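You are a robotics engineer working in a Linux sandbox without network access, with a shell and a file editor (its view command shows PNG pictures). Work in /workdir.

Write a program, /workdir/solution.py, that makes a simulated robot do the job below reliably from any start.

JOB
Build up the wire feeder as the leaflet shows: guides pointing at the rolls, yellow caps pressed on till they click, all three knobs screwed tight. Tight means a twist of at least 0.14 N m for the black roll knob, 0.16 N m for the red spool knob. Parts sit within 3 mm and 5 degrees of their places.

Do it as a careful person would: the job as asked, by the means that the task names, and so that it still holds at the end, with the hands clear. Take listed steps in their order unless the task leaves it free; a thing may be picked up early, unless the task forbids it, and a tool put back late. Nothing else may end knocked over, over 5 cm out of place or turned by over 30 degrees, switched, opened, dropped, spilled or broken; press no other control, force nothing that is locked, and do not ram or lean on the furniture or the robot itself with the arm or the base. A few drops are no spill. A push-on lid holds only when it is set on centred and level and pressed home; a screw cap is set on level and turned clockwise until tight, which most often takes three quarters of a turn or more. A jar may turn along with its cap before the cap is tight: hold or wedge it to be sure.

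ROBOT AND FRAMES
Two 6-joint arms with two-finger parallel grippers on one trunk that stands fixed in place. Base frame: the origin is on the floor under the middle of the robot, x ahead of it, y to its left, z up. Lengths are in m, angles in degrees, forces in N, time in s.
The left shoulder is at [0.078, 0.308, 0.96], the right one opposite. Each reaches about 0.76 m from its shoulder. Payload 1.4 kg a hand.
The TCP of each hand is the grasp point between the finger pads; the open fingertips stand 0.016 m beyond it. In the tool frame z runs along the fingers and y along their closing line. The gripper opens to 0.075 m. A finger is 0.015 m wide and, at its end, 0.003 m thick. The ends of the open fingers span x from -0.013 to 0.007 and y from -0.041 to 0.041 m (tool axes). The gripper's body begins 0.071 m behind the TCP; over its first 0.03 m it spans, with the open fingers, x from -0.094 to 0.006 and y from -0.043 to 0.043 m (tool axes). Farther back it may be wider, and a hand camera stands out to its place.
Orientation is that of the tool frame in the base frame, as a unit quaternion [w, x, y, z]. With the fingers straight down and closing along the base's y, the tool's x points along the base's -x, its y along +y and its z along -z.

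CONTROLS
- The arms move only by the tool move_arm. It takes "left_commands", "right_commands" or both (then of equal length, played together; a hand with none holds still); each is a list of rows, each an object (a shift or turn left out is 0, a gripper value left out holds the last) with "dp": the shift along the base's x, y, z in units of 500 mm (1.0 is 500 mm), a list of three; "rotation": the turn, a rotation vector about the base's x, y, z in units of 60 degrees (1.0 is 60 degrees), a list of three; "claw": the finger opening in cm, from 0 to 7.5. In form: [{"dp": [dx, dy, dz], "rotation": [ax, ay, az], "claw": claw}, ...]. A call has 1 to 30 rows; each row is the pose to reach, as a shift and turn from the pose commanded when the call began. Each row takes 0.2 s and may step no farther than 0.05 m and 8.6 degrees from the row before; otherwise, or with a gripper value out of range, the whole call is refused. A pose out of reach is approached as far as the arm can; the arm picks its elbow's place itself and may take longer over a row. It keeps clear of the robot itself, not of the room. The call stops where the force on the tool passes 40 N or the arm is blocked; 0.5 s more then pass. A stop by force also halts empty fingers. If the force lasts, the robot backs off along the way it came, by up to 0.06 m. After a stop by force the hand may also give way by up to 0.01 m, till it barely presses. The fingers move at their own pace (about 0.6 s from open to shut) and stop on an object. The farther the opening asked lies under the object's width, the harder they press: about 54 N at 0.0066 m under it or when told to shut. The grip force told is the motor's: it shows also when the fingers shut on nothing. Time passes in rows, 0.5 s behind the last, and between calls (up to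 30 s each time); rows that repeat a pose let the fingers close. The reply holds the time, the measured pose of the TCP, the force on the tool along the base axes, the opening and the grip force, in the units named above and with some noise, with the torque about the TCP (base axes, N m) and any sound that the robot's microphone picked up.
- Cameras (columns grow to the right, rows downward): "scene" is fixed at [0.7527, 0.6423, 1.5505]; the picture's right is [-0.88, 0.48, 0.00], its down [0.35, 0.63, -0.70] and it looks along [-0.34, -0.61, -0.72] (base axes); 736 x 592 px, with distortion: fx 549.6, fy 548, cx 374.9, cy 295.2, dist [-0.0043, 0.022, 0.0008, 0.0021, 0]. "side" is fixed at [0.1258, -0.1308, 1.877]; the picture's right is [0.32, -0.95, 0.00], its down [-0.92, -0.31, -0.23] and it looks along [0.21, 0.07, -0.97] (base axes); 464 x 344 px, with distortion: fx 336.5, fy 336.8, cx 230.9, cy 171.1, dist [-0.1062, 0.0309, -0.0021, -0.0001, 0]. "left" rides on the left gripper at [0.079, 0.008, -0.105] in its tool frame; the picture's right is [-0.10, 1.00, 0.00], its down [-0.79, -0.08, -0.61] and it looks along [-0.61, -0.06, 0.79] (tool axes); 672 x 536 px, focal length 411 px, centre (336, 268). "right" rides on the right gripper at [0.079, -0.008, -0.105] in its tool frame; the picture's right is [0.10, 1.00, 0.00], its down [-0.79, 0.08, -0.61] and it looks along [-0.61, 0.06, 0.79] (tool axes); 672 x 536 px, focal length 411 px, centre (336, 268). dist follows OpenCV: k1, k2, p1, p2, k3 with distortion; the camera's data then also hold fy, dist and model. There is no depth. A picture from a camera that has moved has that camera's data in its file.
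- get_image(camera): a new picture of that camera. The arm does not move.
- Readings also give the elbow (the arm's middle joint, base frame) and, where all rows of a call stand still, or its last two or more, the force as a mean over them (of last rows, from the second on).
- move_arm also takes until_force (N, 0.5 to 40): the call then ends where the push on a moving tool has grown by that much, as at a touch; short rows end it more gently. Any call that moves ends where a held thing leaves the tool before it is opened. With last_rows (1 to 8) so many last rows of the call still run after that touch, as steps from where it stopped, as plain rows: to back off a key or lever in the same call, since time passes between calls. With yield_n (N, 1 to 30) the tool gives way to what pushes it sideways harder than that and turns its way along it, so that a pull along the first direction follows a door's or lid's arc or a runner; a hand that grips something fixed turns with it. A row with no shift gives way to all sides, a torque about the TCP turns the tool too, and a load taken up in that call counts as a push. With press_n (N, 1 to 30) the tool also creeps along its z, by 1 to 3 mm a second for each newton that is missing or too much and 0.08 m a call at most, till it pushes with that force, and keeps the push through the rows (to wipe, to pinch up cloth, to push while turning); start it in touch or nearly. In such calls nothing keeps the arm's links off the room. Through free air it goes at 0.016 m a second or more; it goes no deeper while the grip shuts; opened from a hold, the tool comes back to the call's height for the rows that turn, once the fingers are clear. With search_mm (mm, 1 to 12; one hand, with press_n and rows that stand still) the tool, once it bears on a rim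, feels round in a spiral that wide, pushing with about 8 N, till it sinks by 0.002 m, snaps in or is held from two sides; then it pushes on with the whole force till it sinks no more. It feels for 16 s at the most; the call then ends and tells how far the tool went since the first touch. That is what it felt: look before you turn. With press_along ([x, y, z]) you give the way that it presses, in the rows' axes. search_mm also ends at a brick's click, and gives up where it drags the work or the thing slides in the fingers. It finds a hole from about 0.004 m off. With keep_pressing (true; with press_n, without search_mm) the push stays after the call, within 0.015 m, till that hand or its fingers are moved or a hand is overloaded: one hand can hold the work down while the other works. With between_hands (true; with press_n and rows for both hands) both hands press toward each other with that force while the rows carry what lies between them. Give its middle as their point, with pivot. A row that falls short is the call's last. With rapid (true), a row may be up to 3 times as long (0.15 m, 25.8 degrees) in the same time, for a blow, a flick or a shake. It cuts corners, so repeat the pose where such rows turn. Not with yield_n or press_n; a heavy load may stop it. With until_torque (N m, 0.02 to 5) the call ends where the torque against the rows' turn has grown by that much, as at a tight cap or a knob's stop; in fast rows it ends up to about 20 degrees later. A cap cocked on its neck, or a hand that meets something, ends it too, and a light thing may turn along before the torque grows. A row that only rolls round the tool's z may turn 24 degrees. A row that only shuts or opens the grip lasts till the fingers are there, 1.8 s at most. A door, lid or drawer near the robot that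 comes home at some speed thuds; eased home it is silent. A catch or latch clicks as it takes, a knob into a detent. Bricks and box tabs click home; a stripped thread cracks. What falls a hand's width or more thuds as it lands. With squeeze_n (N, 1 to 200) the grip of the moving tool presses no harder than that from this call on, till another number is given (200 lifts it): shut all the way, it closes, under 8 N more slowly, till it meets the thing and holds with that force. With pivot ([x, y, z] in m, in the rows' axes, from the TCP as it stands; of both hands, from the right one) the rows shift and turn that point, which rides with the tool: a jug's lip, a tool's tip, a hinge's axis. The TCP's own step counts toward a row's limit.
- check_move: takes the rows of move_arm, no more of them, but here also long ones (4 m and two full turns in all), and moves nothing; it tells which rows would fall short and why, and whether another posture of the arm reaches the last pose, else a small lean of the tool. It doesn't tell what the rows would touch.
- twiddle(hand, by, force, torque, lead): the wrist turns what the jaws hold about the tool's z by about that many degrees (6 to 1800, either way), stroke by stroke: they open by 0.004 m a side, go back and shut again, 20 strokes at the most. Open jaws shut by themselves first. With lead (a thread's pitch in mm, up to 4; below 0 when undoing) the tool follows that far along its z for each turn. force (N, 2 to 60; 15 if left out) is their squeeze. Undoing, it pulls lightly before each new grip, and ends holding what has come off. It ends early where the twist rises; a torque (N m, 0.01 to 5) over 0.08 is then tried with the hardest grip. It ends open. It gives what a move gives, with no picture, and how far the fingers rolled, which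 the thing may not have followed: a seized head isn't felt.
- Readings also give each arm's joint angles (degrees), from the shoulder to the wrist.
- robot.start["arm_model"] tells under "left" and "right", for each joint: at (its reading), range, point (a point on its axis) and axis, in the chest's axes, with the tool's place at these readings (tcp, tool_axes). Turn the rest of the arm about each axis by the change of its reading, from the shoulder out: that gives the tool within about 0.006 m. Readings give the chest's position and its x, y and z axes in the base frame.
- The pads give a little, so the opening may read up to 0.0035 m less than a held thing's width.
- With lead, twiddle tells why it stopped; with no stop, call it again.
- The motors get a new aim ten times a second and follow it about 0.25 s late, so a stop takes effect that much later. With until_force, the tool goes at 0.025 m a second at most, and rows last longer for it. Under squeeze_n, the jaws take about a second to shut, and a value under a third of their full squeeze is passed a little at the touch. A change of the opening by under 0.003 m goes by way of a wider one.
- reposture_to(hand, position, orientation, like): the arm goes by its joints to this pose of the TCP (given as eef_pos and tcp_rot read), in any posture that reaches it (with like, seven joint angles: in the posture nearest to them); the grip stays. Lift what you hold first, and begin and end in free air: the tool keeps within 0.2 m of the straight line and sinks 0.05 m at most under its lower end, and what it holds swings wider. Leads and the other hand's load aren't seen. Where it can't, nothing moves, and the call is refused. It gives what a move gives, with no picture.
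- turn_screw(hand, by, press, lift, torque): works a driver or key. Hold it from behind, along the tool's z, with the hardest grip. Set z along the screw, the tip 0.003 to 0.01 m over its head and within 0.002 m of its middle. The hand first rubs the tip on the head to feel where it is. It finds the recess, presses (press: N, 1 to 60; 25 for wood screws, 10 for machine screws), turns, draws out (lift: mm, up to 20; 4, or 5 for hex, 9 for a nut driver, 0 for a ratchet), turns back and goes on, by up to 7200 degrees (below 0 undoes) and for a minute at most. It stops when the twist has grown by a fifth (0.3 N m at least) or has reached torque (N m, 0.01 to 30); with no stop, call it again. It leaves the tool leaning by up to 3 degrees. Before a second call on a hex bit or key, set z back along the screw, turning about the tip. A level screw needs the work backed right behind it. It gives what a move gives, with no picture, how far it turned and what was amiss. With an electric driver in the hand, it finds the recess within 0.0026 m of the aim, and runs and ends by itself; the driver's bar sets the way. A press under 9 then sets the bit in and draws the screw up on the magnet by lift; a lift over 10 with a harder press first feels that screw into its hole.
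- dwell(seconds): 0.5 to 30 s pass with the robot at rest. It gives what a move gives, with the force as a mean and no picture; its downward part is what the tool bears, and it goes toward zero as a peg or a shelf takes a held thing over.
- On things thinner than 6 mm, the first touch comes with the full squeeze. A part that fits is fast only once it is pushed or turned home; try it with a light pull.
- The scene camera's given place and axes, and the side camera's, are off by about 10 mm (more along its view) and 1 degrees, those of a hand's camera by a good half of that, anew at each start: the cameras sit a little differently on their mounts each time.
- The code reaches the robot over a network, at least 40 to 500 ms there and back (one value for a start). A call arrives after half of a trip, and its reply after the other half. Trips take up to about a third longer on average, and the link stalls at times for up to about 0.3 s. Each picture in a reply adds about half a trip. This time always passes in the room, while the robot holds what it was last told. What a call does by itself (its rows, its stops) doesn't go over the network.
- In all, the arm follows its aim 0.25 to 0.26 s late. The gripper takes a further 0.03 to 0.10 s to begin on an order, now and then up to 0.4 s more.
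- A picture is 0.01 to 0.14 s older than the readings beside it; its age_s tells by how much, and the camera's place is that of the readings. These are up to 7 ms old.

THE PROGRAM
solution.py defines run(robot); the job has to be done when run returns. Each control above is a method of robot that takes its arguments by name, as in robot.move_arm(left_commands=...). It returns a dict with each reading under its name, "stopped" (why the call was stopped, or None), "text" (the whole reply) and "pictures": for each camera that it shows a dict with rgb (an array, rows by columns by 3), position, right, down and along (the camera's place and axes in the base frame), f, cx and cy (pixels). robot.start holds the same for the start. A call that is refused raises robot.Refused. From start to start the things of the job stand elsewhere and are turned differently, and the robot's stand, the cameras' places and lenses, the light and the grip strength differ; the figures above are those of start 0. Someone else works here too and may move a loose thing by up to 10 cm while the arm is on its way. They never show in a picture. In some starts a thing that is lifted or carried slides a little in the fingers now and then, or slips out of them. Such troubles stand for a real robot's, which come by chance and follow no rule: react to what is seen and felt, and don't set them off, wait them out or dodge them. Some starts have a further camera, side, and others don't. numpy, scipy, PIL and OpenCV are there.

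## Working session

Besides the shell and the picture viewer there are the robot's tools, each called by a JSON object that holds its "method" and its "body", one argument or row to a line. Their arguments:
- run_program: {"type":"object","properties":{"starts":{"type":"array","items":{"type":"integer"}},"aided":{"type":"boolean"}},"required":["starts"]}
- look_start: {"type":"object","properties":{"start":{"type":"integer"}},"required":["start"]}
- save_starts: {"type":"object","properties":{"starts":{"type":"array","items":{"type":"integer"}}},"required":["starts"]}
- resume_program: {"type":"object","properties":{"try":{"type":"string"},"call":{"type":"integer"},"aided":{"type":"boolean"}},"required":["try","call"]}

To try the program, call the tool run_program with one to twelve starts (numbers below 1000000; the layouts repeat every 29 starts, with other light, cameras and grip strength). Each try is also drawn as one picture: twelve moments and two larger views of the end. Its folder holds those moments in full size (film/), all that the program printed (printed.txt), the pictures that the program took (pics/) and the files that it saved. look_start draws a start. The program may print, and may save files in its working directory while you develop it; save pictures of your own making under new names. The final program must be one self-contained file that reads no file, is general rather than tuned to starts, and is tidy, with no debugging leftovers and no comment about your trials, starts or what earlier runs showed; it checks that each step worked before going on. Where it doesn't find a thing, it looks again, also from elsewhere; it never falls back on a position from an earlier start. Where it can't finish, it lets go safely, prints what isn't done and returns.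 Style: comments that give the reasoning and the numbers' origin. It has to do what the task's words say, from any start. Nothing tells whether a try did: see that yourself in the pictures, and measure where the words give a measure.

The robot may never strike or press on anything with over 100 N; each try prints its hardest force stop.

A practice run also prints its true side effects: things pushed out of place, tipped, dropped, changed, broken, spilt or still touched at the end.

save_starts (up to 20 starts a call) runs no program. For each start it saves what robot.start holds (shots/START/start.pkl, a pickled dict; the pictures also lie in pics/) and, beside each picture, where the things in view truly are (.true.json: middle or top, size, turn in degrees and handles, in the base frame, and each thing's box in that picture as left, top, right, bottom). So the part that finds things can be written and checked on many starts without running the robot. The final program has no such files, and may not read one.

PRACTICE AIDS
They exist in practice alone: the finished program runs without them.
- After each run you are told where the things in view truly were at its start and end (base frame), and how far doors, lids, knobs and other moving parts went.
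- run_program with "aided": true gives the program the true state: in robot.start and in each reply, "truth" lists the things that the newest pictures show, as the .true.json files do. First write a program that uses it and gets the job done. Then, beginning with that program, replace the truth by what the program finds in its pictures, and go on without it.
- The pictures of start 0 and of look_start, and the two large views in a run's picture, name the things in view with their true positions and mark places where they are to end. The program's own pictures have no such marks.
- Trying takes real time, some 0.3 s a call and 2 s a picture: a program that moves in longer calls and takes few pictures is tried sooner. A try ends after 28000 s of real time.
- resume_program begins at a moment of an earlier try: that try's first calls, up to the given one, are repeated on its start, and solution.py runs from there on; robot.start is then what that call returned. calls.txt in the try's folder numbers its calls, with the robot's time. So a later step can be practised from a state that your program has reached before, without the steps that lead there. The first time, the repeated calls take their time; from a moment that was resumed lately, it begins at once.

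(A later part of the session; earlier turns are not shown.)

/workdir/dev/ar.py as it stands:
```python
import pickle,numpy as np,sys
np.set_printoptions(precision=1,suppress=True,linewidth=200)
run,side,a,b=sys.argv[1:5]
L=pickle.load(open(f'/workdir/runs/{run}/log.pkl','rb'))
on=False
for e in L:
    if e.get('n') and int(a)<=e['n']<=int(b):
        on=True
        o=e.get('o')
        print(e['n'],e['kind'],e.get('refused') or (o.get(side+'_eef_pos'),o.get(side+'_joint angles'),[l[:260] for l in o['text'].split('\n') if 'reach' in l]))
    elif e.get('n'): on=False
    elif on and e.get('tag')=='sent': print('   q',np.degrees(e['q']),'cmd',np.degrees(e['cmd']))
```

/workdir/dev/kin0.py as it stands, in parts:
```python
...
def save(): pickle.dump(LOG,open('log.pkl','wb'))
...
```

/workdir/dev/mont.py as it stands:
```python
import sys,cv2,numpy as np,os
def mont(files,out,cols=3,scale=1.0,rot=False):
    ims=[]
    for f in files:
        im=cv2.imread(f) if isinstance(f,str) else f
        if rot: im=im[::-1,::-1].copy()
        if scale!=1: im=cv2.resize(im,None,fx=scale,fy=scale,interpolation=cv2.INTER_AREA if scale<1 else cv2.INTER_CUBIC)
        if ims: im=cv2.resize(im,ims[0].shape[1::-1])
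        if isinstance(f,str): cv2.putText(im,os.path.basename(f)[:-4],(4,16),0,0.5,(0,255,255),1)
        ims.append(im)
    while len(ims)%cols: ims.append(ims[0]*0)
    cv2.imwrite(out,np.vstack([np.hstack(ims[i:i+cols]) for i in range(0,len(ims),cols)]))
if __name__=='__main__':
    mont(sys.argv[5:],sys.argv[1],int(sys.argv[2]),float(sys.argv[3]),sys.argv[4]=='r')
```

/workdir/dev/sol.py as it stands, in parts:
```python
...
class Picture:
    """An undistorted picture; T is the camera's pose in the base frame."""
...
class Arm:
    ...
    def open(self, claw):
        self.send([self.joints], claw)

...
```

{"method": "run_program", "body": {
  "starts": [68,53,63,37,35,38,41,43,116,36,40,44],
  "aided": true
}}

```text
start 68: the program ran to its end; ended at 2190 s after 1043 calls; force stops 0; side effects: none; picture: runs/023_start68/film.png
truly, at the start (base frame, m): white inlet guide middle [0.22, 0.324, 0.756], turned -84.0 degrees; green middle guide middle [0.18, 0.51, 0.756], turned -179.0 degrees; brass outlet guide middle [0.476, 0.144, 0.756], turned -124.0 degrees; brass pinion middle [0.655, 0.213, 0.75], turned 53.0 degrees; grey drive gear middle [0.218, 0.458, 0.75], turned 77.0 degrees; steel feed roll middle [0.261, 0.588, 0.746], turned 25.0 degrees; red pressure arm middle [0.381, 0.578, 0.752], turned 114.0 degrees; grey drive gear middle [0.498, 0.475, 0.75], turned -153.0 degrees; steel feed roll middle [0.724, 0.256, 0.746], turned -122.0 degrees; red pressure arm middle [0.595, 0.115, 0.752], turned -103.0 degrees; blue wire spool middle [0.205, 0.737, 0.762], turned -155.0 degrees; black roll knob middle [0.098, 0.462, 0.751], turned 17.0 degrees; yellow pivot cap middle [0.066, 0.609, 0.748], turned -132.0 degrees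; black roll knob middle [0.681, 0.141, 0.751], turned 29.0 degrees; yellow pivot cap middle [0.525, 0.049, 0.748], turned -86.0 degrees; red spool knob middle [0.726, 0.062, 0.75], turned -115.0 degrees
truly, at the end (base frame, m): white inlet guide middle [0.401, 0.361, 0.798], turned -45.0 degrees; green middle guide middle [0.455, 0.307, 0.798], turned 133.0 degrees; brass outlet guide middle [0.509, 0.253, 0.798], turned -46.0 degrees; brass pinion middle [0.431, 0.283, 0.792], turned 45.0 degrees; grey drive gear middle [0.418, 0.321, 0.792], turned 59.0 degrees; steel feed roll middle [0.418, 0.321, 0.796], turned -51.0 degrees; red pressure arm middle [0.445, 0.348, 0.794], turned -45.0 degrees; grey drive gear middle [0.469, 0.27, 0.792], turned 167.0 degrees; steel feed roll middle [0.469, 0.271, 0.796], turned -119.0 degrees; red pressure arm middle [0.496, 0.296, 0.794], turned -45.0 degrees; blue wire spool middle [0.362, 0.445, 0.807], turned -180.0 degrees; black roll knob middle [0.47, 0.27, 0.813], turned -44.0 degrees; yellow pivot cap middle [0.439, 0.37, 0.816], turned 148.0 degrees; black roll knob middle [0.419, 0.321, 0.813], turned 28.0 degrees; yellow pivot cap middle [0.49, 0.319, 0.816], turned -55.0 degrees; red spool knob middle [0.363, 0.445, 0.84], turned -46.0 degrees
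black roll knob: the arm was stopped on its way
black roll knob: the arm was stopped on its way
black roll knob: the arm was stopped on its way
black roll knob: the arm was stopped on its way
black roll knob: the arm was stopped on its way
black roll knob: the arm was stopped on its way
The wire feeder is built up.
fitted 16 real 2167 cpu 177

start 53: the program ran to its end; ended at 2768 s after 1293 calls; force stops 4, the hardest at 40 N; side effects: none; picture: runs/023_start53/film.png
truly, at the start (base frame, m): white inlet guide middle [0.394, -0.01, 0.756], turned -105.0 degrees; green middle guide middle [0.456, 0.196, 0.756], turned 58.0 degrees; brass outlet guide middle [0.419, -0.404, 0.756], turned 26.0 degrees; brass pinion middle [0.423, -0.321, 0.75], turned -173.0 degrees; grey drive gear middle [0.664, 0.104, 0.75], turned -92.0 degrees; steel feed roll middle [0.559, 0.264, 0.746], turned -135.0 degrees; red pressure arm middle [0.392, 0.285, 0.752], turned 97.0 degrees; grey drive gear middle [0.669, -0.548, 0.75], turned 61.0 degrees; steel feed roll middle [0.494, -0.362, 0.746], turned 140.0 degrees; red pressure arm middle [0.619, -0.331, 0.752], turned 37.0 degrees; blue wire spool middle [0.738, 0.267, 0.762], turned -120.0 degrees; black roll knob middle [0.495, 0.318, 0.751], turned 141.0 degrees; yellow pivot cap middle [0.399, 0.353, 0.748], turned 77.0 degrees; black roll knob middle [0.588, -0.437, 0.751], turned 9.0 degrees; yellow pivot cap middle [0.456, -0.459, 0.748], turned 33.0 degrees; red spool knob middle [0.727, -0.369, 0.75], turned -72.0 degrees
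truly, at the end (base frame, m): white inlet guide middle [0.538, -0.079, 0.798], turned -90.0 degrees; green middle guide middle [0.538, -0.155, 0.798], turned 90.0 degrees; brass outlet guide middle [0.538, -0.231, 0.798], turned -90.0 degrees; brass pinion middle [0.505, -0.155, 0.792], turned -179.0 degrees; grey drive gear middle [0.523, -0.119, 0.792], turned -165.0 degrees; steel feed roll middle [0.523, -0.19, 0.796], turned 150.0 degrees; red pressure arm middle [0.561, -0.118, 0.794], turned -90.0 degrees; grey drive gear middle [0.523, -0.191, 0.792], turned 88.0 degrees; steel feed roll middle [0.523, -0.119, 0.796], turned 153.0 degrees; red pressure arm middle [0.56, -0.191, 0.794], turned -90.0 degrees; blue wire spool middle [0.571, 0.008, 0.807], turned -134.0 degrees; black roll knob middle [0.523, -0.119, 0.813], turned 110.0 degrees; yellow pivot cap middle [0.572, -0.171, 0.816], turned 13.0 degrees; black roll knob middle [0.523, -0.191, 0.813], turned 44.0 degrees; yellow pivot cap middle [0.572, -0.099, 0.816], turned 78.0 degrees; red spool knob middle [0.571, 0.008, 0.84], turned -45.0 degrees
red spool knob: the part does not find its seat
The wire feeder is built up.
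fitted 16 real 2741 cpu 216

start 63: the program ran to its end; ended at 2120 s after 1008 calls; force stops 0; side effects: none; picture: runs/023_start63/film.png
truly, at the start (base frame, m): white inlet guide middle [0.344, 0.208, 0.756], turned 14.0 degrees; green middle guide middle [0.492, 0.242, 0.756], turned -64.0 degrees; brass outlet guide middle [0.547, -0.286, 0.756], turned 9.0 degrees; brass pinion middle [0.652, -0.179, 0.75], turned 73.0 degrees; grey drive gear middle [0.518, 0.437, 0.75], turned 73.0 degrees; steel feed roll middle [0.43, 0.164, 0.746], turned 83.0 degrees; red pressure arm middle [0.352, -0.048, 0.752], turned -6.0 degrees; grey drive gear middle [0.361, -0.188, 0.75], turned 155.0 degrees; steel feed roll middle [0.418, -0.36, 0.746], turned 161.0 degrees; red pressure arm middle [0.485, -0.472, 0.752], turned -179.0 degrees; blue wire spool middle [0.677, 0.407, 0.762], turned -85.0 degrees; black roll knob middle [0.449, 0.332, 0.751], turned -158.0 degrees; yellow pivot cap middle [0.367, 0.275, 0.748], turned -118.0 degrees; black roll knob middle [0.56, -0.342, 0.751], turned 64.0 degrees; yellow pivot cap middle [0.511, -0.401, 0.748], turned 51.0 degrees; red spool knob middle [0.619, -0.307, 0.75], turned 43.0 degrees
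truly, at the end (base frame, m): white inlet guide middle [0.489, -0.029, 0.798], turned -88.0 degrees; green middle guide middle [0.488, -0.105, 0.798], turned -89.0 degrees; brass outlet guide middle [0.488, -0.181, 0.798], turned -91.0 degrees; brass pinion middle [0.456, -0.105, 0.792], turned 90.0 degrees; grey drive gear middle [0.473, -0.141, 0.792], turned 21.0 degrees; steel feed roll middle [0.473, -0.141, 0.796], turned 37.0 degrees; red pressure arm middle [0.51, -0.069, 0.794], turned -89.0 degrees; grey drive gear middle [0.473, -0.069, 0.792], turned 117.0 degrees; steel feed roll middle [0.473, -0.069, 0.796], turned 175.0 degrees; red pressure arm middle [0.51, -0.14, 0.794], turned -90.0 degrees; blue wire spool middle [0.521, 0.058, 0.807], turned -120.0 degrees; black roll knob middle [0.473, -0.141, 0.813], turned 158.0 degrees; yellow pivot cap middle [0.522, -0.121, 0.816], turned 169.0 degrees; black roll knob middle [0.473, -0.069, 0.813], turned 106.0 degrees; yellow pivot cap middle [0.522, -0.049, 0.816], turned 98.0 degrees; red spool knob middle [0.521, 0.058, 0.84], turned 105.0 degrees
The wire feeder is built up.
fitted 16 real 2077 cpu 150

start 37: the program ran to its end; ended at 2272 s after 958 calls; force stops 0; side effects: none; picture: runs/023_start37/film.png
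truly, at the start (base frame, m): white inlet guide middle [0.377, 0.218, 0.756], turned -153.0 degrees; green middle guide middle [0.526, 0.278, 0.756], turned -97.0 degrees; brass outlet guide middle [0.434, -0.179, 0.756], turned -79.0 degrees; brass pinion middle [0.564, -0.281, 0.75], turned 168.0 degrees; grey drive gear middle [0.638, 0.126, 0.75], turned -31.0 degrees; steel feed roll middle [0.486, 0.481, 0.746], turned 41.0 degrees; red pressure arm middle [0.375, 0.12, 0.752], turned 43.0 degrees; grey drive gear middle [0.367, -0.087, 0.75], turned -40.0 degrees; steel feed roll middle [0.403, -0.257, 0.746], turned 58.0 degrees; red pressure arm middle [0.66, -0.395, 0.752], turned -159.0 degrees; blue wire spool middle [0.673, 0.374, 0.762], turned -139.0 degrees; black roll knob middle [0.562, 0.474, 0.751], turned -180.0 degrees; yellow pivot cap middle [0.438, 0.413, 0.748], turned 149.0 degrees; black roll knob middle [0.442, -0.31, 0.751], turned -85.0 degrees; yellow pivot cap middle [0.391, -0.311, 0.748], turned 31.0 degrees; red spool knob middle [0.602, -0.2, 0.75], turned -165.0 degrees
truly, at the end (base frame, m): white inlet guide middle [0.488, 0.071, 0.798], turned -90.0 degrees; green middle guide middle [0.488, -0.005, 0.798], turned -90.0 degrees; brass outlet guide middle [0.489, -0.08, 0.798], turned -90.0 degrees; brass pinion middle [0.455, -0.005, 0.792], turned -180.0 degrees; grey drive gear middle [0.473, -0.041, 0.792], turned -17.0 degrees; steel feed roll middle [0.473, 0.031, 0.796], turned -49.0 degrees; red pressure arm middle [0.51, 0.031, 0.794], turned -90.0 degrees; grey drive gear middle [0.473, 0.031, 0.792], turned -11.0 degrees; steel feed roll middle [0.473, -0.041, 0.796], turned 117.0 degrees; red pressure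 arm middle [0.51, -0.041, 0.794], turned -91.0 degrees; blue wire spool middle [0.521, 0.158, 0.807], turned -164.0 degrees; black roll knob middle [0.473, 0.031, 0.813], turned 136.0 degrees; yellow pivot cap middle [0.522, 0.051, 0.816], turned 102.0 degrees; black roll knob middle [0.473, -0.041, 0.813], turned -39.0 degrees; yellow pivot cap middle [0.522, -0.021, 0.816], turned 70.0 degrees; red spool knob middle [0.521, 0.158, 0.84], turned -75.0 degrees
blue wire spool: the fingers do not get round the part
The wire feeder is built up.
fitted 16 real 2128 cpu 123

start 35: the program ran to its end; ended at 2112 s after 928 calls; force stops 0; side effects: none; picture: runs/023_start35/film.png
truly, at the start (base frame, m): white inlet guide middle [0.321, 0.357, 0.756], turned -138.0 degrees; green middle guide middle [0.326, 0.461, 0.756], turned -153.0 degrees; brass outlet guide middle [0.309, -0.055, 0.756], turned 168.0 degrees; brass pinion middle [0.534, -0.101, 0.75], turned -122.0 degrees; grey drive gear middle [0.302, 0.084, 0.75], turned -18.0 degrees; steel feed roll middle [0.584, 0.395, 0.746], turned -76.0 degrees; red pressure arm middle [0.482, 0.371, 0.752], turned -61.0 degrees; grey drive gear middle [0.395, -0.242, 0.75], turned 6.0 degrees; steel feed roll middle [0.308, -0.201, 0.746], turned -177.0 degrees; red pressure arm middle [0.32, 0.01, 0.752], turned 23.0 degrees; blue wire spool middle [0.74, 0.432, 0.762], turned -7.0 degrees; black roll knob middle [0.39, 0.45, 0.751], turned 148.0 degrees; yellow pivot cap middle [0.43, 0.611, 0.748], turned -108.0 degrees; black roll knob middle [0.543, -0.235, 0.751], turned -22.0 degrees; yellow pivot cap middle [0.344, -0.322, 0.748], turned 10.0 degrees; red spool knob middle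 [0.514, -0.305, 0.75], turned -158.0 degrees
truly, at the end (base frame, m): white inlet guide middle [0.438, 0.121, 0.798], turned -90.0 degrees; green middle guide middle [0.439, 0.045, 0.798], turned 89.0 degrees; brass outlet guide middle [0.438, -0.031, 0.798], turned -91.0 degrees; brass pinion middle [0.405, 0.045, 0.792], turned -90.0 degrees; grey drive gear middle [0.423, 0.081, 0.792], turned -55.0 degrees; steel feed roll middle [0.423, 0.081, 0.796], turned -123.0 degrees; red pressure arm middle [0.46, 0.081, 0.794], turned -90.0 degrees; grey drive gear middle [0.423, 0.009, 0.792], turned 52.0 degrees; steel feed roll middle [0.423, 0.009, 0.796], turned -135.0 degrees; red pressure arm middle [0.46, 0.009, 0.794], turned -90.0 degrees; blue wire spool middle [0.471, 0.208, 0.807], turned -45.0 degrees; black roll knob middle [0.423, 0.081, 0.813], turned 72.0 degrees; yellow pivot cap middle [0.472, 0.101, 0.816], turned 178.0 degrees; black roll knob middle [0.423, 0.009, 0.813], turned 24.0 degrees; yellow pivot cap middle [0.472, 0.029, 0.816], turned 52.0 degrees; red spool knob middle [0.471, 0.208, 0.84], turned -30.0 degrees
The wire feeder is built up.
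fitted 16 real 2097 cpu 140

start 38: the program ran to its end; ended at 2172 s after 926 calls; force stops 0; side effects: none; picture: runs/023_start38/film.png
truly, at the start (base frame, m): white inlet guide middle [0.491, 0.276, 0.756], turned 95.0 degrees; green middle guide middle [0.36, 0.214, 0.756], turned 113.0 degrees; brass outlet guide middle [0.308, -0.153, 0.756], turned 95.0 degrees; brass pinion middle [0.566, -0.457, 0.75], turned -59.0 degrees; grey drive gear middle [0.312, -0.041, 0.75], turned -72.0 degrees; steel feed roll middle [0.442, 0.339, 0.746], turned 142.0 degrees; red pressure arm middle [0.331, 0.11, 0.752], turned -31.0 degrees; grey drive gear middle [0.59, -0.222, 0.75], turned 89.0 degrees; steel feed roll middle [0.397, -0.354, 0.746], turned 83.0 degrees; red pressure arm middle [0.337, -0.278, 0.752], turned -90.0 degrees; blue wire spool middle [0.566, 0.254, 0.762], turned -180.0 degrees; black roll knob middle [0.361, 0.314, 0.751], turned 116.0 degrees; yellow pivot cap middle [0.395, 0.415, 0.748], turned 106.0 degrees; black roll knob middle [0.526, -0.533, 0.751], turned -101.0 degrees; yellow pivot cap middle [0.453, -0.491, 0.748], turned 26.0 degrees; red spool knob middle [0.684, -0.246, 0.75], turned 175.0 degrees
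truly, at the end (base frame, m): white inlet guide middle [0.439, -0.029, 0.798], turned -88.0 degrees; green middle guide middle [0.439, -0.105, 0.798], turned 91.0 degrees; brass outlet guide middle [0.438, -0.18, 0.798], turned -90.0 degrees; brass pinion middle [0.405, -0.105, 0.792], turned 0.0 degrees; grey drive gear middle [0.423, -0.069, 0.792], turned -29.0 degrees; steel feed roll middle [0.423, -0.14, 0.796], turned 66.0 degrees; red pressure arm middle [0.461, -0.141, 0.794], turned -90.0 degrees; grey drive gear middle [0.423, -0.141, 0.792], turned 96.0 degrees; steel feed roll middle [0.422, -0.069, 0.796], turned 94.0 degrees; red pressure arm middle [0.46, -0.069, 0.794], turned -90.0 degrees; blue wire spool middle [0.471, 0.058, 0.807], turned 180.0 degrees; black roll knob middle [0.423, -0.141, 0.813], turned 88.0 degrees; yellow pivot cap middle [0.472, -0.121, 0.816], turned 42.0 degrees; black roll knob middle [0.423, -0.069, 0.813], turned -30.0 degrees; yellow pivot cap middle [0.472, -0.049, 0.816], turned 85.0 degrees; red spool knob middle [0.471, 0.058, 0.84], turned -135.0 degrees
The wire feeder is built up.
fitted 16 real 2100 cpu 113

start 41: the program ran to its end; ended at 2213 s after 961 calls; force stops 0; side effects: none; picture: runs/023_start41/film.png
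truly, at the start (base frame, m): white inlet guide middle [0.379, 0.107, 0.756], turned -12.0 degrees; green middle guide middle [0.398, 0.155, 0.756], turned -124.0 degrees; brass outlet guide middle [0.324, -0.259, 0.756], turned -31.0 degrees; brass pinion middle [0.601, -0.477, 0.75], turned -158.0 degrees; grey drive gear middle [0.597, -0.04, 0.75], turned 176.0 degrees; steel feed roll middle [0.54, 0.144, 0.746], turned -102.0 degrees; red pressure arm middle [0.364, 0.354, 0.752], turned -22.0 degrees; grey drive gear middle [0.493, -0.33, 0.75], turned 81.0 degrees; steel feed roll middle [0.425, -0.328, 0.746], turned 65.0 degrees; red pressure arm middle [0.581, -0.231, 0.752], turned 70.0 degrees; blue wire spool middle [0.581, 0.253, 0.762], turned 151.0 degrees; black roll knob middle [0.477, 0.332, 0.751], turned -147.0 degrees; yellow pivot cap middle [0.423, 0.223, 0.748], turned 142.0 degrees; black roll knob middle [0.394, -0.518, 0.751], turned -172.0 degrees; yellow pivot cap middle [0.387, -0.413, 0.748], turned -170.0 degrees; red spool knob middle [0.664, -0.365, 0.75], turned -169.0 degrees
truly, at the end (base frame, m): white inlet guide middle [0.438, -0.079, 0.798], turned -90.0 degrees; green middle guide middle [0.438, -0.155, 0.798], turned -90.0 degrees; brass outlet guide middle [0.438, -0.231, 0.798], turned -90.0 degrees; brass pinion middle [0.405, -0.155, 0.792], turned -90.0 degrees; grey drive gear middle [0.423, -0.191, 0.792], turned 150.0 degrees; steel feed roll middle [0.424, -0.191, 0.796], turned -163.0 degrees; red pressure arm middle [0.461, -0.191, 0.794], turned -90.0 degrees; grey drive gear middle [0.423, -0.119, 0.792], turned 169.0 degrees; steel feed roll middle [0.423, -0.119, 0.796], turned 65.0 degrees; red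 pressure arm middle [0.461, -0.119, 0.794], turned -90.0 degrees; blue wire spool middle [0.471, 0.008, 0.807], turned 105.0 degrees; black roll knob middle [0.423, -0.191, 0.813], turned 156.0 degrees; yellow pivot cap middle [0.472, -0.171, 0.816], turned 112.0 degrees; black roll knob middle [0.423, -0.119, 0.813], turned -96.0 degrees; yellow pivot cap middle [0.472, -0.099, 0.816], turned -126.0 degrees; red spool knob middle [0.471, 0.008, 0.84], turned -121.0 degrees
red spool knob: the fingers do not get round the part
The wire feeder is built up.
fitted 16 real 2087 cpu 113

start 43: the program ran to its end; ended at 2401 s after 1095 calls; force stops 0; side effects: none; picture: runs/023_start43/film.png
truly, at the start (base frame, m): white inlet guide middle [0.466, 0.317, 0.756], turned -95.0 degrees; green middle guide middle [0.563, 0.375, 0.756], turned -155.0 degrees; brass outlet guide middle [0.407, -0.265, 0.756], turned 140.0 degrees; brass pinion middle [0.417, -0.125, 0.75], turned 77.0 degrees; grey drive gear middle [0.419, 0.08, 0.75], turned -147.0 degrees; steel feed roll middle [0.657, 0.247, 0.746], turned -81.0 degrees; red pressure arm middle [0.584, 0.251, 0.752], turned 7.0 degrees; grey drive gear middle [0.433, -0.044, 0.75], turned 108.0 degrees; steel feed roll middle [0.659, -0.29, 0.746], turned 16.0 degrees; red pressure arm middle [0.594, -0.286, 0.752], turned 94.0 degrees; blue wire spool middle [0.683, 0.356, 0.762], turned -5.0 degrees; black roll knob middle [0.525, 0.447, 0.751], turned -95.0 degrees; yellow pivot cap middle [0.432, 0.366, 0.748], turned 164.0 degrees; black roll knob middle [0.581, -0.37, 0.751], turned 94.0 degrees; yellow pivot cap middle [0.531, -0.309, 0.748], turned 99.0 degrees; red spool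 knob middle [0.775, -0.385, 0.75], turned -152.0 degrees
truly, at the end (base frame, m): white inlet guide middle [0.538, 0.021, 0.798], turned -90.0 degrees; green middle guide middle [0.538, -0.055, 0.798], turned -90.0 degrees; brass outlet guide middle [0.539, -0.131, 0.798], turned -90.0 degrees; brass pinion middle [0.505, -0.055, 0.792], turned 90.0 degrees; grey drive gear middle [0.523, -0.019, 0.792], turned -139.0 degrees; steel feed roll middle [0.522, -0.019, 0.796], turned -105.0 degrees; red pressure arm middle [0.56, -0.019, 0.794], turned -91.0 degrees; grey drive gear middle [0.523, -0.091, 0.792], turned 99.0 degrees; steel feed roll middle [0.523, -0.091, 0.796], turned 51.0 degrees; red pressure arm middle [0.561, -0.091, 0.794], turned -90.0 degrees; blue wire spool middle [0.571, 0.108, 0.807], turned -45.0 degrees; black roll knob middle [0.523, -0.019, 0.813], turned -124.0 degrees; yellow pivot cap middle [0.572, 0.001, 0.816], turned 119.0 degrees; black roll knob middle [0.523, -0.091, 0.813], turned 137.0 degrees; yellow pivot cap middle [0.572, -0.071, 0.816], turned 132.0 degrees; red spool knob middle [0.571, 0.108, 0.84], turned -90.0 degrees
The wire feeder is built up.
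fitted 16 real 2337 cpu 119

start 116: the program ran to its end; ended at 2275 s after 1079 calls; force stops 0; side effects: none; picture: runs/023_start116/film.png
truly, at the start (base frame, m): white inlet guide middle [0.387, 0.125, 0.756], turned 122.0 degrees; green middle guide middle [0.524, 0.243, 0.756], turned -80.0 degrees; brass outlet guide middle [0.357, -0.275, 0.756], turned 112.0 degrees; brass pinion middle [0.393, -0.484, 0.75], turned 37.0 degrees; grey drive gear middle [0.361, 0.033, 0.75], turned -81.0 degrees; steel feed roll middle [0.366, 0.279, 0.746], turned 143.0 degrees; red pressure arm middle [0.584, 0.207, 0.752], turned -70.0 degrees; grey drive gear middle [0.367, -0.137, 0.75], turned -148.0 degrees; steel feed roll middle [0.51, -0.349, 0.746], turned 107.0 degrees; red pressure arm middle [0.623, -0.396, 0.752], turned 53.0 degrees; blue wire spool middle [0.705, 0.309, 0.762], turned -89.0 degrees; black roll knob middle [0.467, 0.391, 0.751], turned -84.0 degrees; yellow pivot cap middle [0.436, 0.313, 0.748], turned -141.0 degrees; black roll knob middle [0.519, -0.56, 0.751], turned -34.0 degrees; yellow pivot cap middle [0.401, -0.419, 0.748], turned -5.0 degrees; red spool knob middle [0.471, -0.446, 0.75], turned 103.0 degrees
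truly, at the end (base frame, m): white inlet guide middle [0.488, -0.029, 0.798], turned -90.0 degrees; green middle guide middle [0.488, -0.105, 0.798], turned -88.0 degrees; brass outlet guide middle [0.488, -0.181, 0.798], turned -90.0 degrees; brass pinion middle [0.455, -0.105, 0.792], turned 90.0 degrees; grey drive gear middle [0.473, -0.141, 0.792], turned -120.0 degrees; steel feed roll middle [0.473, -0.141, 0.796], turned 141.0 degrees; red pressure arm middle [0.511, -0.069, 0.794], turned -90.0 degrees; grey drive gear middle [0.473, -0.069, 0.792], turned -102.0 degrees; steel feed roll middle [0.473, -0.069, 0.796], turned 107.0 degrees; red pressure arm middle [0.51, -0.141, 0.794], turned -90.0 degrees; blue wire spool middle [0.521, 0.058, 0.807], turned -134.0 degrees; black roll knob middle [0.473, -0.141, 0.813], turned -128.0 degrees; yellow pivot cap middle [0.522, -0.121, 0.816], turned 177.0 degrees; black roll knob middle [0.473, -0.069, 0.813], turned 40.0 degrees; yellow pivot cap middle [0.522, -0.049, 0.816], turned 42.0 degrees; red spool knob middle [0.521, 0.058, 0.84], turned 180.0 degrees
The wire feeder is built up.
fitted 16 real 2291 cpu 157

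start 36: the program ran to its end; ended at 2286 s after 1016 calls; force stops 0; side effects: none; picture: runs/023_start36/film.png
truly, at the start (base frame, m): white inlet guide middle [0.329, 0.176, 0.756], turned -80.0 degrees; green middle guide middle [0.387, 0.198, 0.756], turned -90.0 degrees; brass outlet guide middle [0.387, -0.346, 0.756], turned -110.0 degrees; brass pinion middle [0.411, -0.428, 0.75], turned -123.0 degrees; grey drive gear middle [0.321, 0.037, 0.75], turned -85.0 degrees; steel feed roll middle [0.471, 0.19, 0.746], turned 108.0 degrees; red pressure arm middle [0.553, 0.076, 0.752], turned 15.0 degrees; grey drive gear middle [0.566, -0.149, 0.75], turned 41.0 degrees; steel feed roll middle [0.5, -0.357, 0.746], turned 121.0 degrees; red pressure arm middle [0.346, -0.103, 0.752], turned -89.0 degrees; blue wire spool middle [0.603, 0.211, 0.762], turned 60.0 degrees; black roll knob middle [0.346, 0.396, 0.751], turned -87.0 degrees; yellow pivot cap middle [0.281, 0.216, 0.748], turned 150.0 degrees; black roll knob middle [0.548, -0.417, 0.751], turned 42.0 degrees; yellow pivot cap middle [0.442, -0.576, 0.748], turned -67.0 degrees; red spool knob middle [0.656, -0.39, 0.75], turned 157.0 degrees
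truly, at the end (base frame, m): white inlet guide middle [0.438, -0.079, 0.798], turned -90.0 degrees; green middle guide middle [0.438, -0.155, 0.798], turned -91.0 degrees; brass outlet guide middle [0.439, -0.231, 0.798], turned -90.0 degrees; brass pinion middle [0.406, -0.155, 0.792], turned -90.0 degrees; grey drive gear middle [0.423, -0.119, 0.792], turned -150.0 degrees; steel feed roll middle [0.423, -0.191, 0.796], turned 46.0 degrees; red pressure arm middle [0.46, -0.119, 0.794], turned -90.0 degrees; grey drive gear middle [0.423, -0.191, 0.792], turned 56.0 degrees; steel feed roll middle [0.422, -0.119, 0.796], turned 135.0 degrees; red pressure arm middle [0.461, -0.191, 0.794], turned -89.0 degrees; blue wire spool middle [0.471, 0.008, 0.807], turned 60.0 degrees; black roll knob middle [0.423, -0.191, 0.813], turned -118.0 degrees; yellow pivot cap middle [0.472, -0.171, 0.816], turned 105.0 degrees; black roll knob middle [0.423, -0.119, 0.813], turned 101.0 degrees; yellow pivot cap middle [0.472, -0.099, 0.816], turned -8.0 degrees; red spool knob middle [0.471, 0.008, 0.84], turned -150.0 degrees
The wire feeder is built up.
fitted 16 real 2199 cpu 152

start 40: the program ran to its end; ended at 2691 s after 1353 calls; force stops 0; side effects: none; picture: runs/023_start40/film.png
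truly, at the start (base frame, m): white inlet guide middle [0.335, 0.216, 0.756], turned 38.0 degrees; green middle guide middle [0.475, 0.333, 0.756], turned 84.0 degrees; brass outlet guide middle [0.351, -0.146, 0.756], turned 126.0 degrees; brass pinion middle [0.334, -0.034, 0.75], turned 176.0 degrees; grey drive gear middle [0.292, 0.128, 0.75], turned 51.0 degrees; steel feed roll middle [0.425, 0.312, 0.746], turned -73.0 degrees; red pressure arm middle [0.554, 0.304, 0.752], turned 61.0 degrees; grey drive gear middle [0.595, -0.027, 0.75], turned 129.0 degrees; steel feed roll middle [0.387, -0.327, 0.746], turned 48.0 degrees; red pressure arm middle [0.345, -0.236, 0.752], turned 48.0 degrees; blue wire spool middle [0.586, 0.48, 0.762], turned 125.0 degrees; black roll knob middle [0.361, 0.417, 0.751], turned 28.0 degrees; yellow pivot cap middle [0.412, 0.457, 0.748], turned -173.0 degrees; black roll knob middle [0.462, -0.274, 0.751], turned 57.0 degrees; yellow pivot cap middle [0.313, -0.38, 0.748], turned 175.0 degrees; red spool knob middle [0.552, -0.309, 0.75], turned -164.0 degrees
truly, at the end (base frame, m): white inlet guide middle [0.438, 0.071, 0.798], turned -90.0 degrees; green middle guide middle [0.438, -0.004, 0.798], turned 90.0 degrees; brass outlet guide middle [0.438, -0.081, 0.798], turned -90.0 degrees; brass pinion middle [0.405, -0.005, 0.792], turned 180.0 degrees; grey drive gear middle [0.423, 0.031, 0.792], turned 13.0 degrees; steel feed roll middle [0.422, 0.032, 0.796], turned -135.0 degrees; red pressure arm middle [0.46, 0.031, 0.794], turned -90.0 degrees; grey drive gear middle [0.423, -0.041, 0.792], turned 153.0 degrees; steel feed roll middle [0.422, -0.041, 0.796], turned 63.0 degrees; red pressure arm middle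 [0.461, -0.041, 0.794], turned -90.0 degrees; blue wire spool middle [0.471, 0.158, 0.807], turned 75.0 degrees; black roll knob middle [0.423, 0.031, 0.813], turned -33.0 degrees; yellow pivot cap middle [0.472, 0.051, 0.816], turned 128.0 degrees; black roll knob middle [0.423, -0.041, 0.813], turned 72.0 degrees; yellow pivot cap middle [0.472, -0.021, 0.816], turned -129.0 degrees; red spool knob middle [0.471, 0.158, 0.84], turned -60.0 degrees
grey drive gear: the part is not found within reach
grey drive gear: the part is not found within reach
grey drive gear: the part is not found within reach
grey drive gear: the part is not found within reach
grey drive gear: the part is not found within reach
grey drive gear: the part is not found within reach
black roll knob: the part is not found within reach
black roll knob: the part is not found within reach
black roll knob: the part is not found within reach
black roll knob: the part is not found within reach
The wire feeder is built up.
fitted 16 real 2560 cpu 231

start 44: the program ran to its end; ended at 2001 s after 1010 calls; force stops 0; side effects: none; picture: runs/023_start44/film.png
truly, at the start (base frame, m): white inlet guide middle [0.48, 0.307, 0.756], turned 124.0 degrees; green middle guide middle [0.363, 0.225, 0.756], turned -135.0 degrees; brass outlet guide middle [0.394, -0.227, 0.756], turned -35.0 degrees; brass pinion middle [0.369, -0.046, 0.75], turned 53.0 degrees; grey drive gear middle [0.632, 0.012, 0.75], turned -83.0 degrees; steel feed roll middle [0.613, 0.295, 0.746], turned -88.0 degrees; red pressure arm middle [0.476, 0.231, 0.752], turned 172.0 degrees; grey drive gear middle [0.637, -0.071, 0.75], turned -14.0 degrees; steel feed roll middle [0.393, -0.284, 0.746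], turned -95.0 degrees; red pressure arm middle [0.433, -0.399, 0.752], turned -117.0 degrees; blue wire spool middle [0.605, 0.426, 0.762], turned -172.0 degrees; black roll knob middle [0.503, 0.369, 0.751], turned 147.0 degrees; yellow pivot cap middle [0.386, 0.402, 0.748], turned -21.0 degrees; black roll knob middle [0.602, -0.362, 0.751], turned -150.0 degrees; yellow pivot cap middle [0.502, -0.437, 0.748], turned 117.0 degrees; red spool knob middle [0.537, -0.301, 0.75], turned 126.0 degrees
truly, at the end (base frame, m): white inlet guide middle [0.489, 0.021, 0.798], turned -90.0 degrees; green middle guide middle [0.489, -0.055, 0.798], turned -89.0 degrees; brass outlet guide middle [0.488, -0.131, 0.798], turned -90.0 degrees; brass pinion middle [0.455, -0.055, 0.792], turned 0.0 degrees; grey drive gear middle [0.473, -0.091, 0.792], turned -87.0 degrees; steel feed roll middle [0.473, -0.091, 0.796], turned -103.0 degrees; red pressure arm middle [0.51, -0.091, 0.794], turned -90.0 degrees; grey drive gear middle [0.473, -0.019, 0.792], turned -38.0 degrees; steel feed roll middle [0.473, -0.018, 0.796], turned -98.0 degrees; red pressure arm middle [0.51, -0.019, 0.794], turned -90.0 degrees; blue wire spool middle [0.521, 0.108, 0.807], turned 120.0 degrees; black roll knob middle [0.473, -0.019, 0.813], turned 103.0 degrees; yellow pivot cap middle [0.522, -0.071, 0.816], turned -66.0 degrees; black roll knob middle [0.473, -0.091, 0.813], turned -91.0 degrees; yellow pivot cap middle [0.522, 0.001, 0.816], turned 163.0 degrees; red spool knob middle [0.521, 0.108, 0.84], turned 180.0 degrees
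grey drive gear: the part is not found within reach
The wire feeder is built up.
fitted 16 real 2031 cpu 134
```

```bash
cd /workdir; grep -n -B4 -A2 "not found within" runs/023_start40/out.txt | cut -c1-170 | head -90; grep -h stock runs/023_start4[04]/out.txt; grep -n -B2 -A3 "not found within" runs/023_start44/out.txt | cut -c1-170; grep -B5 -A3 "get round" runs/023_start{37,41}/out.txt -h | cut -c1-150
```

```text
99-488s c259 p49 move grey drive gear right 2.71 H 35 22.00 [596.1 -27.5 749.1] [424.8 -40.4 781.2]
100-508s c267 p50 tracked 0.00
101-514s c271 p51 tracked 0.00
102-520s c275 p52 tracked 0.00
103:grey drive gear: the part is not found within reach
104-552s c294 p56 move grey drive gear right 2.66 H 35 22.00 [592.3 -24.2 748.3] [424.8 -40.4 781.2]
105-571s c302 p57 tracked 0.00
106-576s c306 p58 tracked 0.00
107-582s c310 p59 tracked 0.00
108:grey drive gear: the part is not found within reach
109-615s c329 p63 move grey drive gear right 2.88 H 35 22.00 [589.8 -23.3 748.5] [424.8 -40.4 781.2]
110-634s c337 p64 tracked 0.00
111-640s c341 p65 tracked 0.00
112-647s c345 p66 tracked 0.00
113:grey drive gear: the part is not found within reach
114-682s c364 p70 move grey drive gear right 3.56 H 35 22.00 [591.3 -23.8 748.2] [424.8 -40.4 781.2]
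115-700s c372 p71 tracked 0.00
116-706s c376 p72 tracked 0.00
117-712s c380 p73 tracked 0.00
118:grey drive gear: the part is not found within reach
119-745s c399 p77 move grey drive gear right 2.73 H 35 22.00 [592.4 -24.3 748.3] [424.8 -40.4 781.2]
120-763s c407 p78 tracked 0.01
121-768s c411 p79 tracked 0.00
122-774s c415 p80 tracked 0.00
123:grey drive gear: the part is not found within reach
124-809s c434 p84 move grey drive gear right 3.94 H 35 22.00 [592.5 -24.7 748.3] [424.8 -40.4 781.2]
125-827s c442 p85 tracked 0.00
126-833s c446 p86 tracked 0.00
127-839s c450 p87 tracked 0.00
128:grey drive gear: the part is not found within reach
129-875s c469 p91 move grey drive gear left 3.51 H 35 22.00 [592.2 -24.0 748.1] [424.8 -40.4 781.2]
130-884s c473 p92 close 0 0.79 [5.5 -2.8 3.4 -0.3 -0.2 -0.0]
--
251-1347s c696 p113 move black roll knob right 0.43 H 10 26.00 [464.1 -274.1 749.2] [424.8 -40.4 801.2]
252-1366s c703 p114 tracked 0.00
253-1372s c707 p115 tracked 0.00
254-1379s c711 p116 tracked 0.40
255:black roll knob: the part is not found within reach
256-1424s c734 p121 move black roll knob right 0.58 H 10 26.00 [464.6 -275.5 748.7] [424.8 -40.4 801.2]
257-1440s c741 p122 tracked 0.16
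258-1447s c745 p123 tracked 0.00
259-1453s c749 p124 tracked 0.00
260:black roll knob: the part is not found within reach
261-1465s c757 p126 move black roll knob right 0.44 H 10 26.00 [464.4 -276.7 751.7] [424.8 -40.4 801.2]
262-1473s c761 p127 tracked 0.00
263-1479s c765 p128 tracked 0.00
264-1485s c769 p129 tracked 0.00
265:black roll knob: the part is not found within reach
266-1533s c796 p135 move black roll knob right 0.55 H 5 26.00 [466.2 -271.7 749.6] [424.8 -40.4 801.2]
267-1549s c803 p136 tracked 0.00
268-1554s c807 p137 tracked 0.00
269-1560s c811 p138 tracked 0.00
270:black roll knob: the part is not found within reach
271-1699s c889 p156 move black roll knob right 0.84 H 10 26.00 [461.2 -277.3 749.6] [424.8 -40.4 801.2]
272-1711s c893 p157 tracked 0.00
221s c126 p28 stock 16
208s c125 p28 stock 16
99-469s c260 p50 move grey drive gear left 5.54 H 40 22.00 [634.1 10.9 750.2] [473.5 -91.2 780.4]
100-493s c270 p51 tracked 0.00
101:grey drive gear: the part is not found within reach
102-512s c283 p54 move grey drive gear left 6.24 A 52 22.00 [633.2 12.7 749.6] [372.0 6.2 738.4]
103-528s c288 p55 close 0 0.81 [-0.8 -0.7 0.1 0.2 0.1 -0.2]
104-528s c288 p55 settle [-0.0 -0.5 -0.0 -0.2 0.0 0.0] True
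1755s c752 p92 settle [0.1 0.2 -0.1 -1.4 0.3 -2.1] True
1758s c753 p92 settle [-8.3 -0.1 -6.6 -0.4 -0.9 -0.1] False
1761s c754 p92 settle [-9.7 0.2 -5.5 -0.4 -1.4 0.3] False
1763s c755 p92 settle [-10.7 0.3 -5.4 -0.3 -1.6 0.4] False
1766s c756 p92 settle [-10.8 0.4 -5.3 -0.4 -1.7 0.3] False
blue wire spool: the fingers do not get round the part
1768s c757 p92 move blue wire spool left 3.46 H 35 61.20 [674.2 377.2 762.5] [521.4 159.1 783.2]
1774s c761 p93 close 0 0.78 [6.0 -1.4 1.2 -0.1 -0.1 -30.5]
1774s c761 p93 move blue wire spool left 3.67 H 35 61.20 [680.0 379.0 763.7] [521.4 159.1 783.2]
--
1861s c816 p102 settle [5.4 -35.6 -1.0 8.1 1.1 -1.3] True
1866s c817 p102 settle [-1.2 -14.7 -21.4 4.9 0.7 -0.7] False
1869s c818 p102 settle [-1.4 -13.0 -18.8 4.3 0.6 -0.7] False
1871s c819 p102 settle [-0.0 -12.9 -18.8 4.2 0.7 -0.5] False
1874s c820 p102 settle [-1.0 -13.6 -19.0 4.3 0.6 -0.6] False
red spool knob: the fingers do not get round the part
1884s c825 p103 align 0.89 256 [-0.6 -0.8 -0.1]
1884s c825 p103 on seat red spool knob 0.85 328 [-0.1 -0.3 10.6 -0.5 -0.0 -0.5]
1884s c825 p103 turning left 29 10
```

```bash
cd /workdir; grep -n -m3 -B3 "was stopped on its way" runs/023_start68/out.txt | cut -c1-170; n=$(grep -m1 OOR runs/023_start68/out.txt | awk '{print substr($2,2)}'); python dev/ar.py 023_start68 left $((n-2)) $((n+3))
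```

```text
237-1104s c544 p73 move black roll knob left 6.44 A -30 26.00 [95.9 461.8 749.9] [278.0 548.7 736.6]
238-1119s c547 p73 !! move_arm  None OOR
239-1123s c550 p73 !! move_arm  None OOR
240:black roll knob: the arm was stopped on its way
241-1124s c551 p73 move black roll knob left 6.41 A -30 26.00 [95.9 461.8 749.9] [316.3 255.5 736.6]
242-1133s c553 p73 !! move_arm  None OOR
243-1138s c556 p73 !! move_arm  None OOR
244:black roll knob: the arm was stopped on its way
245-1139s c557 p73 move black roll knob left 6.53 A -30 26.00 [95.9 461.8 749.9] [202.4 529.4 736.6]
246-1148s c559 p73 !! move_arm  None OOR
247-1153s c562 p73 !! move_arm  None OOR
248:black roll knob: the arm was stopped on its way
125 get_image (None, None, [])
126 reposture_to ([0.1662, 0.4568, 1.0515], [-55.4, -15.9, 0.0, 100.7, 84.1, 90.8, 1.1], [])
127 move_arm ([0.1662, 0.4568, 1.0516], [-55.5, -15.9, 0.0, 100.7, 84.1, 90.7, 1.1], ["right hand out of reach, approached as far as the arm can: row 20 (row 20: the arm would meet the robot's body; short by 0.005 m and 0.0 degrees)"])
128 reposture_to ([0.1662, 0.4568, 1.0516], [-55.5, -15.9, 0.0, 100.7, 84.1, 90.7, 1.1], [])
   q [ 72.3  52.8 -25.8 -81.7  20.4  13.7] cmd [ 72.4  52.9 -25.9 -81.3  20.5  13.7]
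129 reposture_to ([0.1662, 0.4568, 1.0516], [-55.5, -15.9, 0.0, 100.7, 84.1, 90.7, 1.1], [])
130 move_arm ([0.1662, 0.4568, 1.0516], [-55.5, -15.9, 0.0, 100.7, 84.1, 90.7, 1.1], [])
   q [ 72.3  60.3 -22.  -92.5  20.8  13.3] cmd [ 72.3  61.9 -21.4 -93.8  21.7  12.6]
```

```bash
cd /workdir/dev; cat pics.py; cat > cc.py <<'E'
import sys,glob,json,pickle
from sol import *
from PIL import Image
def load(run,n):
    f=sorted(glob.glob(f'/workdir/runs/{run}/pics/*.png'))
    f=[x for x in f if not x.split('/')[-1].startswith('000_')][n]
    d=json.load(open(f[:-4]+'.json'));d['rgb']=np.array(Image.open(f).convert('RGB'));return Picture(d),f
PAL=np.array([(150,200,150),(128,128,128),(0,160,0),(255,255,0),(255,0,0),(0,0,255)],np.uint8)
if __name__=='__main__':
    ims=[]
    for n in sys.argv[2:]:
        p,f=load(sys.argv[1],int(n));print(f)
        ims.append(np.vstack([p.rgb,PAL[p.colours]]))
    Image.fromarray(np.hstack(ims)).resize((len(ims)*448,714)).save('/workdir/v/p.png')
E
python cc.py 023_start40 50 51 114 115
```

```text
from rl import *
from mont import mont
import sys
n=int(sys.argv[1]);ims=[]
K={k.name:k for k in KINDS};load=lru_cache(None)(load)
for a in sys.argv[2:]:
    if ':' in a: st,a=a.split(':')
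    k=int(a);L,P=load(n,st);e=P[k];p=getpic(e)
    im=draw(p,[(K[x['part']].shape,inv(p.T)@x['P']) for x in e['notes'] if x['tag']=='seen'],z=1,gamma=.85);cv2.putText(im,f'{st}:{k}',(4,26),0,.9,(0,255,255),2);ims.append(im)
mont(ims,'/workdir/v/p.png',min(3,len(ims)),0.75 if len(ims)>2 else 1)
/workdir/runs/023_start40/pics/136_right.png
/workdir/runs/023_start40/pics/1416_left.png
/workdir/runs/023_start40/pics/494_right.png
/workdir/runs/023_start40/pics/498_right.png
```

View /workdir/v/p.png

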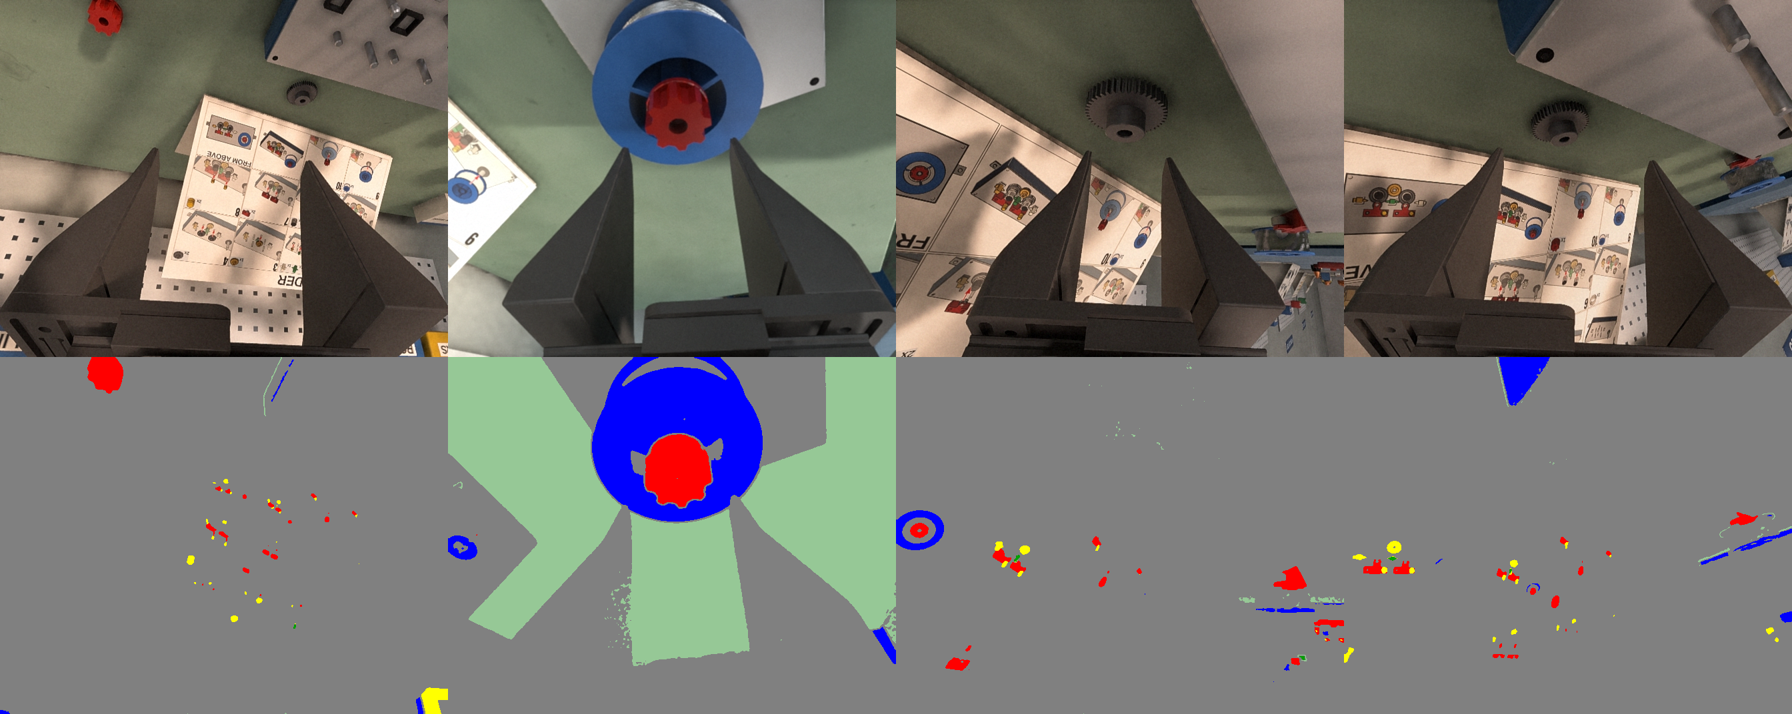

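{"method": "save_starts", "body": {
  "starts": [1001,1002,1003,1004,1005,1006,1007,1008,1009,1010,1011,1012,1013,1014,1015,1016,1017,1018,1019,1020]
}}

```text
shots/1001: start.pkl, pics/000_scene.true.json, pics/000_right.true.json, pics/000_left.true.json, pics/000_side.true.json
shots/1002: start.pkl, pics/000_scene.true.json, pics/000_right.true.json, pics/000_left.true.json, pics/000_side.true.json
shots/1003: start.pkl, pics/000_scene.true.json, pics/000_right.true.json, pics/000_left.true.json, pics/000_side.true.json
shots/1004: start.pkl, pics/000_scene.true.json, pics/000_right.true.json, pics/000_left.true.json, pics/000_side.true.json
shots/1005: start.pkl, pics/000_scene.true.json, pics/000_right.true.json, pics/000_left.true.json, pics/000_side.true.json
shots/1006: start.pkl, pics/000_scene.true.json, pics/000_right.true.json, pics/000_left.true.json, pics/000_side.true.json
shots/1007: start.pkl, pics/000_scene.true.json, pics/000_right.true.json, pics/000_left.true.json, pics/000_side.true.json
shots/1008: start.pkl, pics/000_scene.true.json, pics/000_right.true.json, pics/000_left.true.json, pics/000_side.true.json
shots/1009: start.pkl, pics/000_scene.true.json, pics/000_right.true.json, pics/000_left.true.json, pics/000_side.true.json
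shots/1010: start.pkl, pics/000_scene.true.json, pics/000_right.true.json, pics/000_left.true.json, pics/000_side.true.json
shots/1011: start.pkl, pics/000_scene.true.json, pics/000_right.true.json, pics/000_left.true.json, pics/000_side.true.json
shots/1012: start.pkl, pics/000_scene.true.json, pics/000_right.true.json, pics/000_left.true.json, pics/000_side.true.json
shots/1013: start.pkl, pics/000_scene.true.json, pics/000_right.true.json, pics/000_left.true.json, pics/000_side.true.json
shots/1014: start.pkl, pics/000_scene.true.json, pics/000_right.true.json, pics/000_left.true.json, pics/000_side.true.json
shots/1015: start.pkl, pics/000_scene.true.json, pics/000_right.true.json, pics/000_left.true.json, pics/000_side.true.json
shots/1016: start.pkl, pics/000_scene.true.json, pics/000_right.true.json, pics/000_left.true.json, pics/000_side.true.json
shots/1017: start.pkl, pics/000_scene.true.json, pics/000_right.true.json, pics/000_left.true.json, pics/000_side.true.json
shots/1018: start.pkl, pics/000_scene.true.json, pics/000_right.true.json, pics/000_left.true.json, pics/000_side.true.json
shots/1019: start.pkl, pics/000_scene.true.json, pics/000_right.true.json, pics/000_left.true.json, pics/000_side.true.json
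shots/1020: start.pkl, pics/000_scene.true.json, pics/000_right.true.json, pics/000_left.true.json, pics/000_side.true.json
```

```bash
cd /workdir; ls shots | tr '\n' ' '; ls shots/1001 shots/1001/* | head -20; df -h . | tail -1; cat dev/rl.py
```

```text
0 1 10 1001 1002 1003 1004 1005 1006 1007 1008 1009 1010 1011 1012 1013 1014 1015 1016 1017 1018 1019 1020 11 12 13 14 15 16 17 18 19 2 20 21 22 23 24 25 26 27 28 3 4 5 6 7 8 9 shots/1001/start.pkl

shots/1001:
pics
start.pkl

shots/1001/pics:
000_left.json
000_left.png
000_left.true.json
000_right.json
000_right.png
000_right.true.json
000_scene.json
000_scene.png
000_scene.true.json
000_side.json
000_side.png
000_side.true.json
/dev/vda        252G  6.3G   75G   8% /
import pickle,glob,cv2,numpy as np,os
from sol import *
np.set_printoptions(precision=2,suppress=True,linewidth=220)
U=np.array([1e3]*3+[1/DEG]*3)
def rdir(n,start='*'): return glob.glob(f'/workdir/runs/{int(n):03d}_start{start}')[0]
def load(n,start='*'):
    d=rdir(n,start);L=pickle.load(open(d+'/log.pkl','rb'))
    fs=sorted([f for f in glob.glob(d+'/pics/*.png') if not f.split('/')[-1].startswith('000_')],key=lambda f:int(f.split('/')[-1].split('_')[0]))
    P=[]
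    for i,e in enumerate(L):
        if e['kind']=='get_image':
            e['file']=fs[len(P)];P.append(e);e['i']=i
            if L[i+1].get('tag')=='look': e.update({k:v for k,v in L[i+1].items() if k not in('kind','tag')})
            e['notes']=[]
            for x in L[i+2:]:
                if x['kind']!='note':break
                e['notes'].append(x)
    return L,P
def getpic(e):
    d=dict(list(e['o']['pictures'].values())[0]);d['rgb']=cv2.imread(e['file'])[:,:,::-1];p=Picture(d);p.T0=p.T
    if 'T' in e: p.T=e['T'];p.in_front=[(finger_shape(e['opening']),inv(e['mount']))]
    return p
def draw(pic,items,box=None,z=2,gamma=0.75):
    x0,y0,x1,y1=box or (0,0,pic.rgb.shape[1],pic.rgb.shape[0])
    im=cv2.warpAffine((255*(pic.rgb[:,:,::-1]/255.)**gamma).astype(np.uint8),np.array([[z,0,-x0*z],[0,z,-y0*z]],float),(int((x1-x0)*z),int((y1-y0)*z)),flags=cv2.INTER_CUBIC)
    for sh,T in items:
        for p in (edge_points(pic,sh,T)[1]-[x0,y0])*z: cv2.circle(im,tuple(np.round(p).astype(int).tolist()),1 if z>2.5 else 0,(255,0,255),-1)
    return im
def crop(pic,sh,T,size=300,pad=6,items=None,text=None):
    uv=pic.pixels(apply(T,np.vstack([s[2] for s in sh.solids])));c=(uv.max(0)+uv.min(0))/2;r=np.ptp(uv,axis=0).max()/2+pad
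    im=cv2.resize(draw(pic,[(sh,T)] if items is None else items,(c[0]-r,c[1]-r,c[0]+r,c[1]+r),size/(2*r)),(size,size))
    if text: cv2.putText(im,text,(3,14),0,.45,(0,255,255),1)
    return im
```

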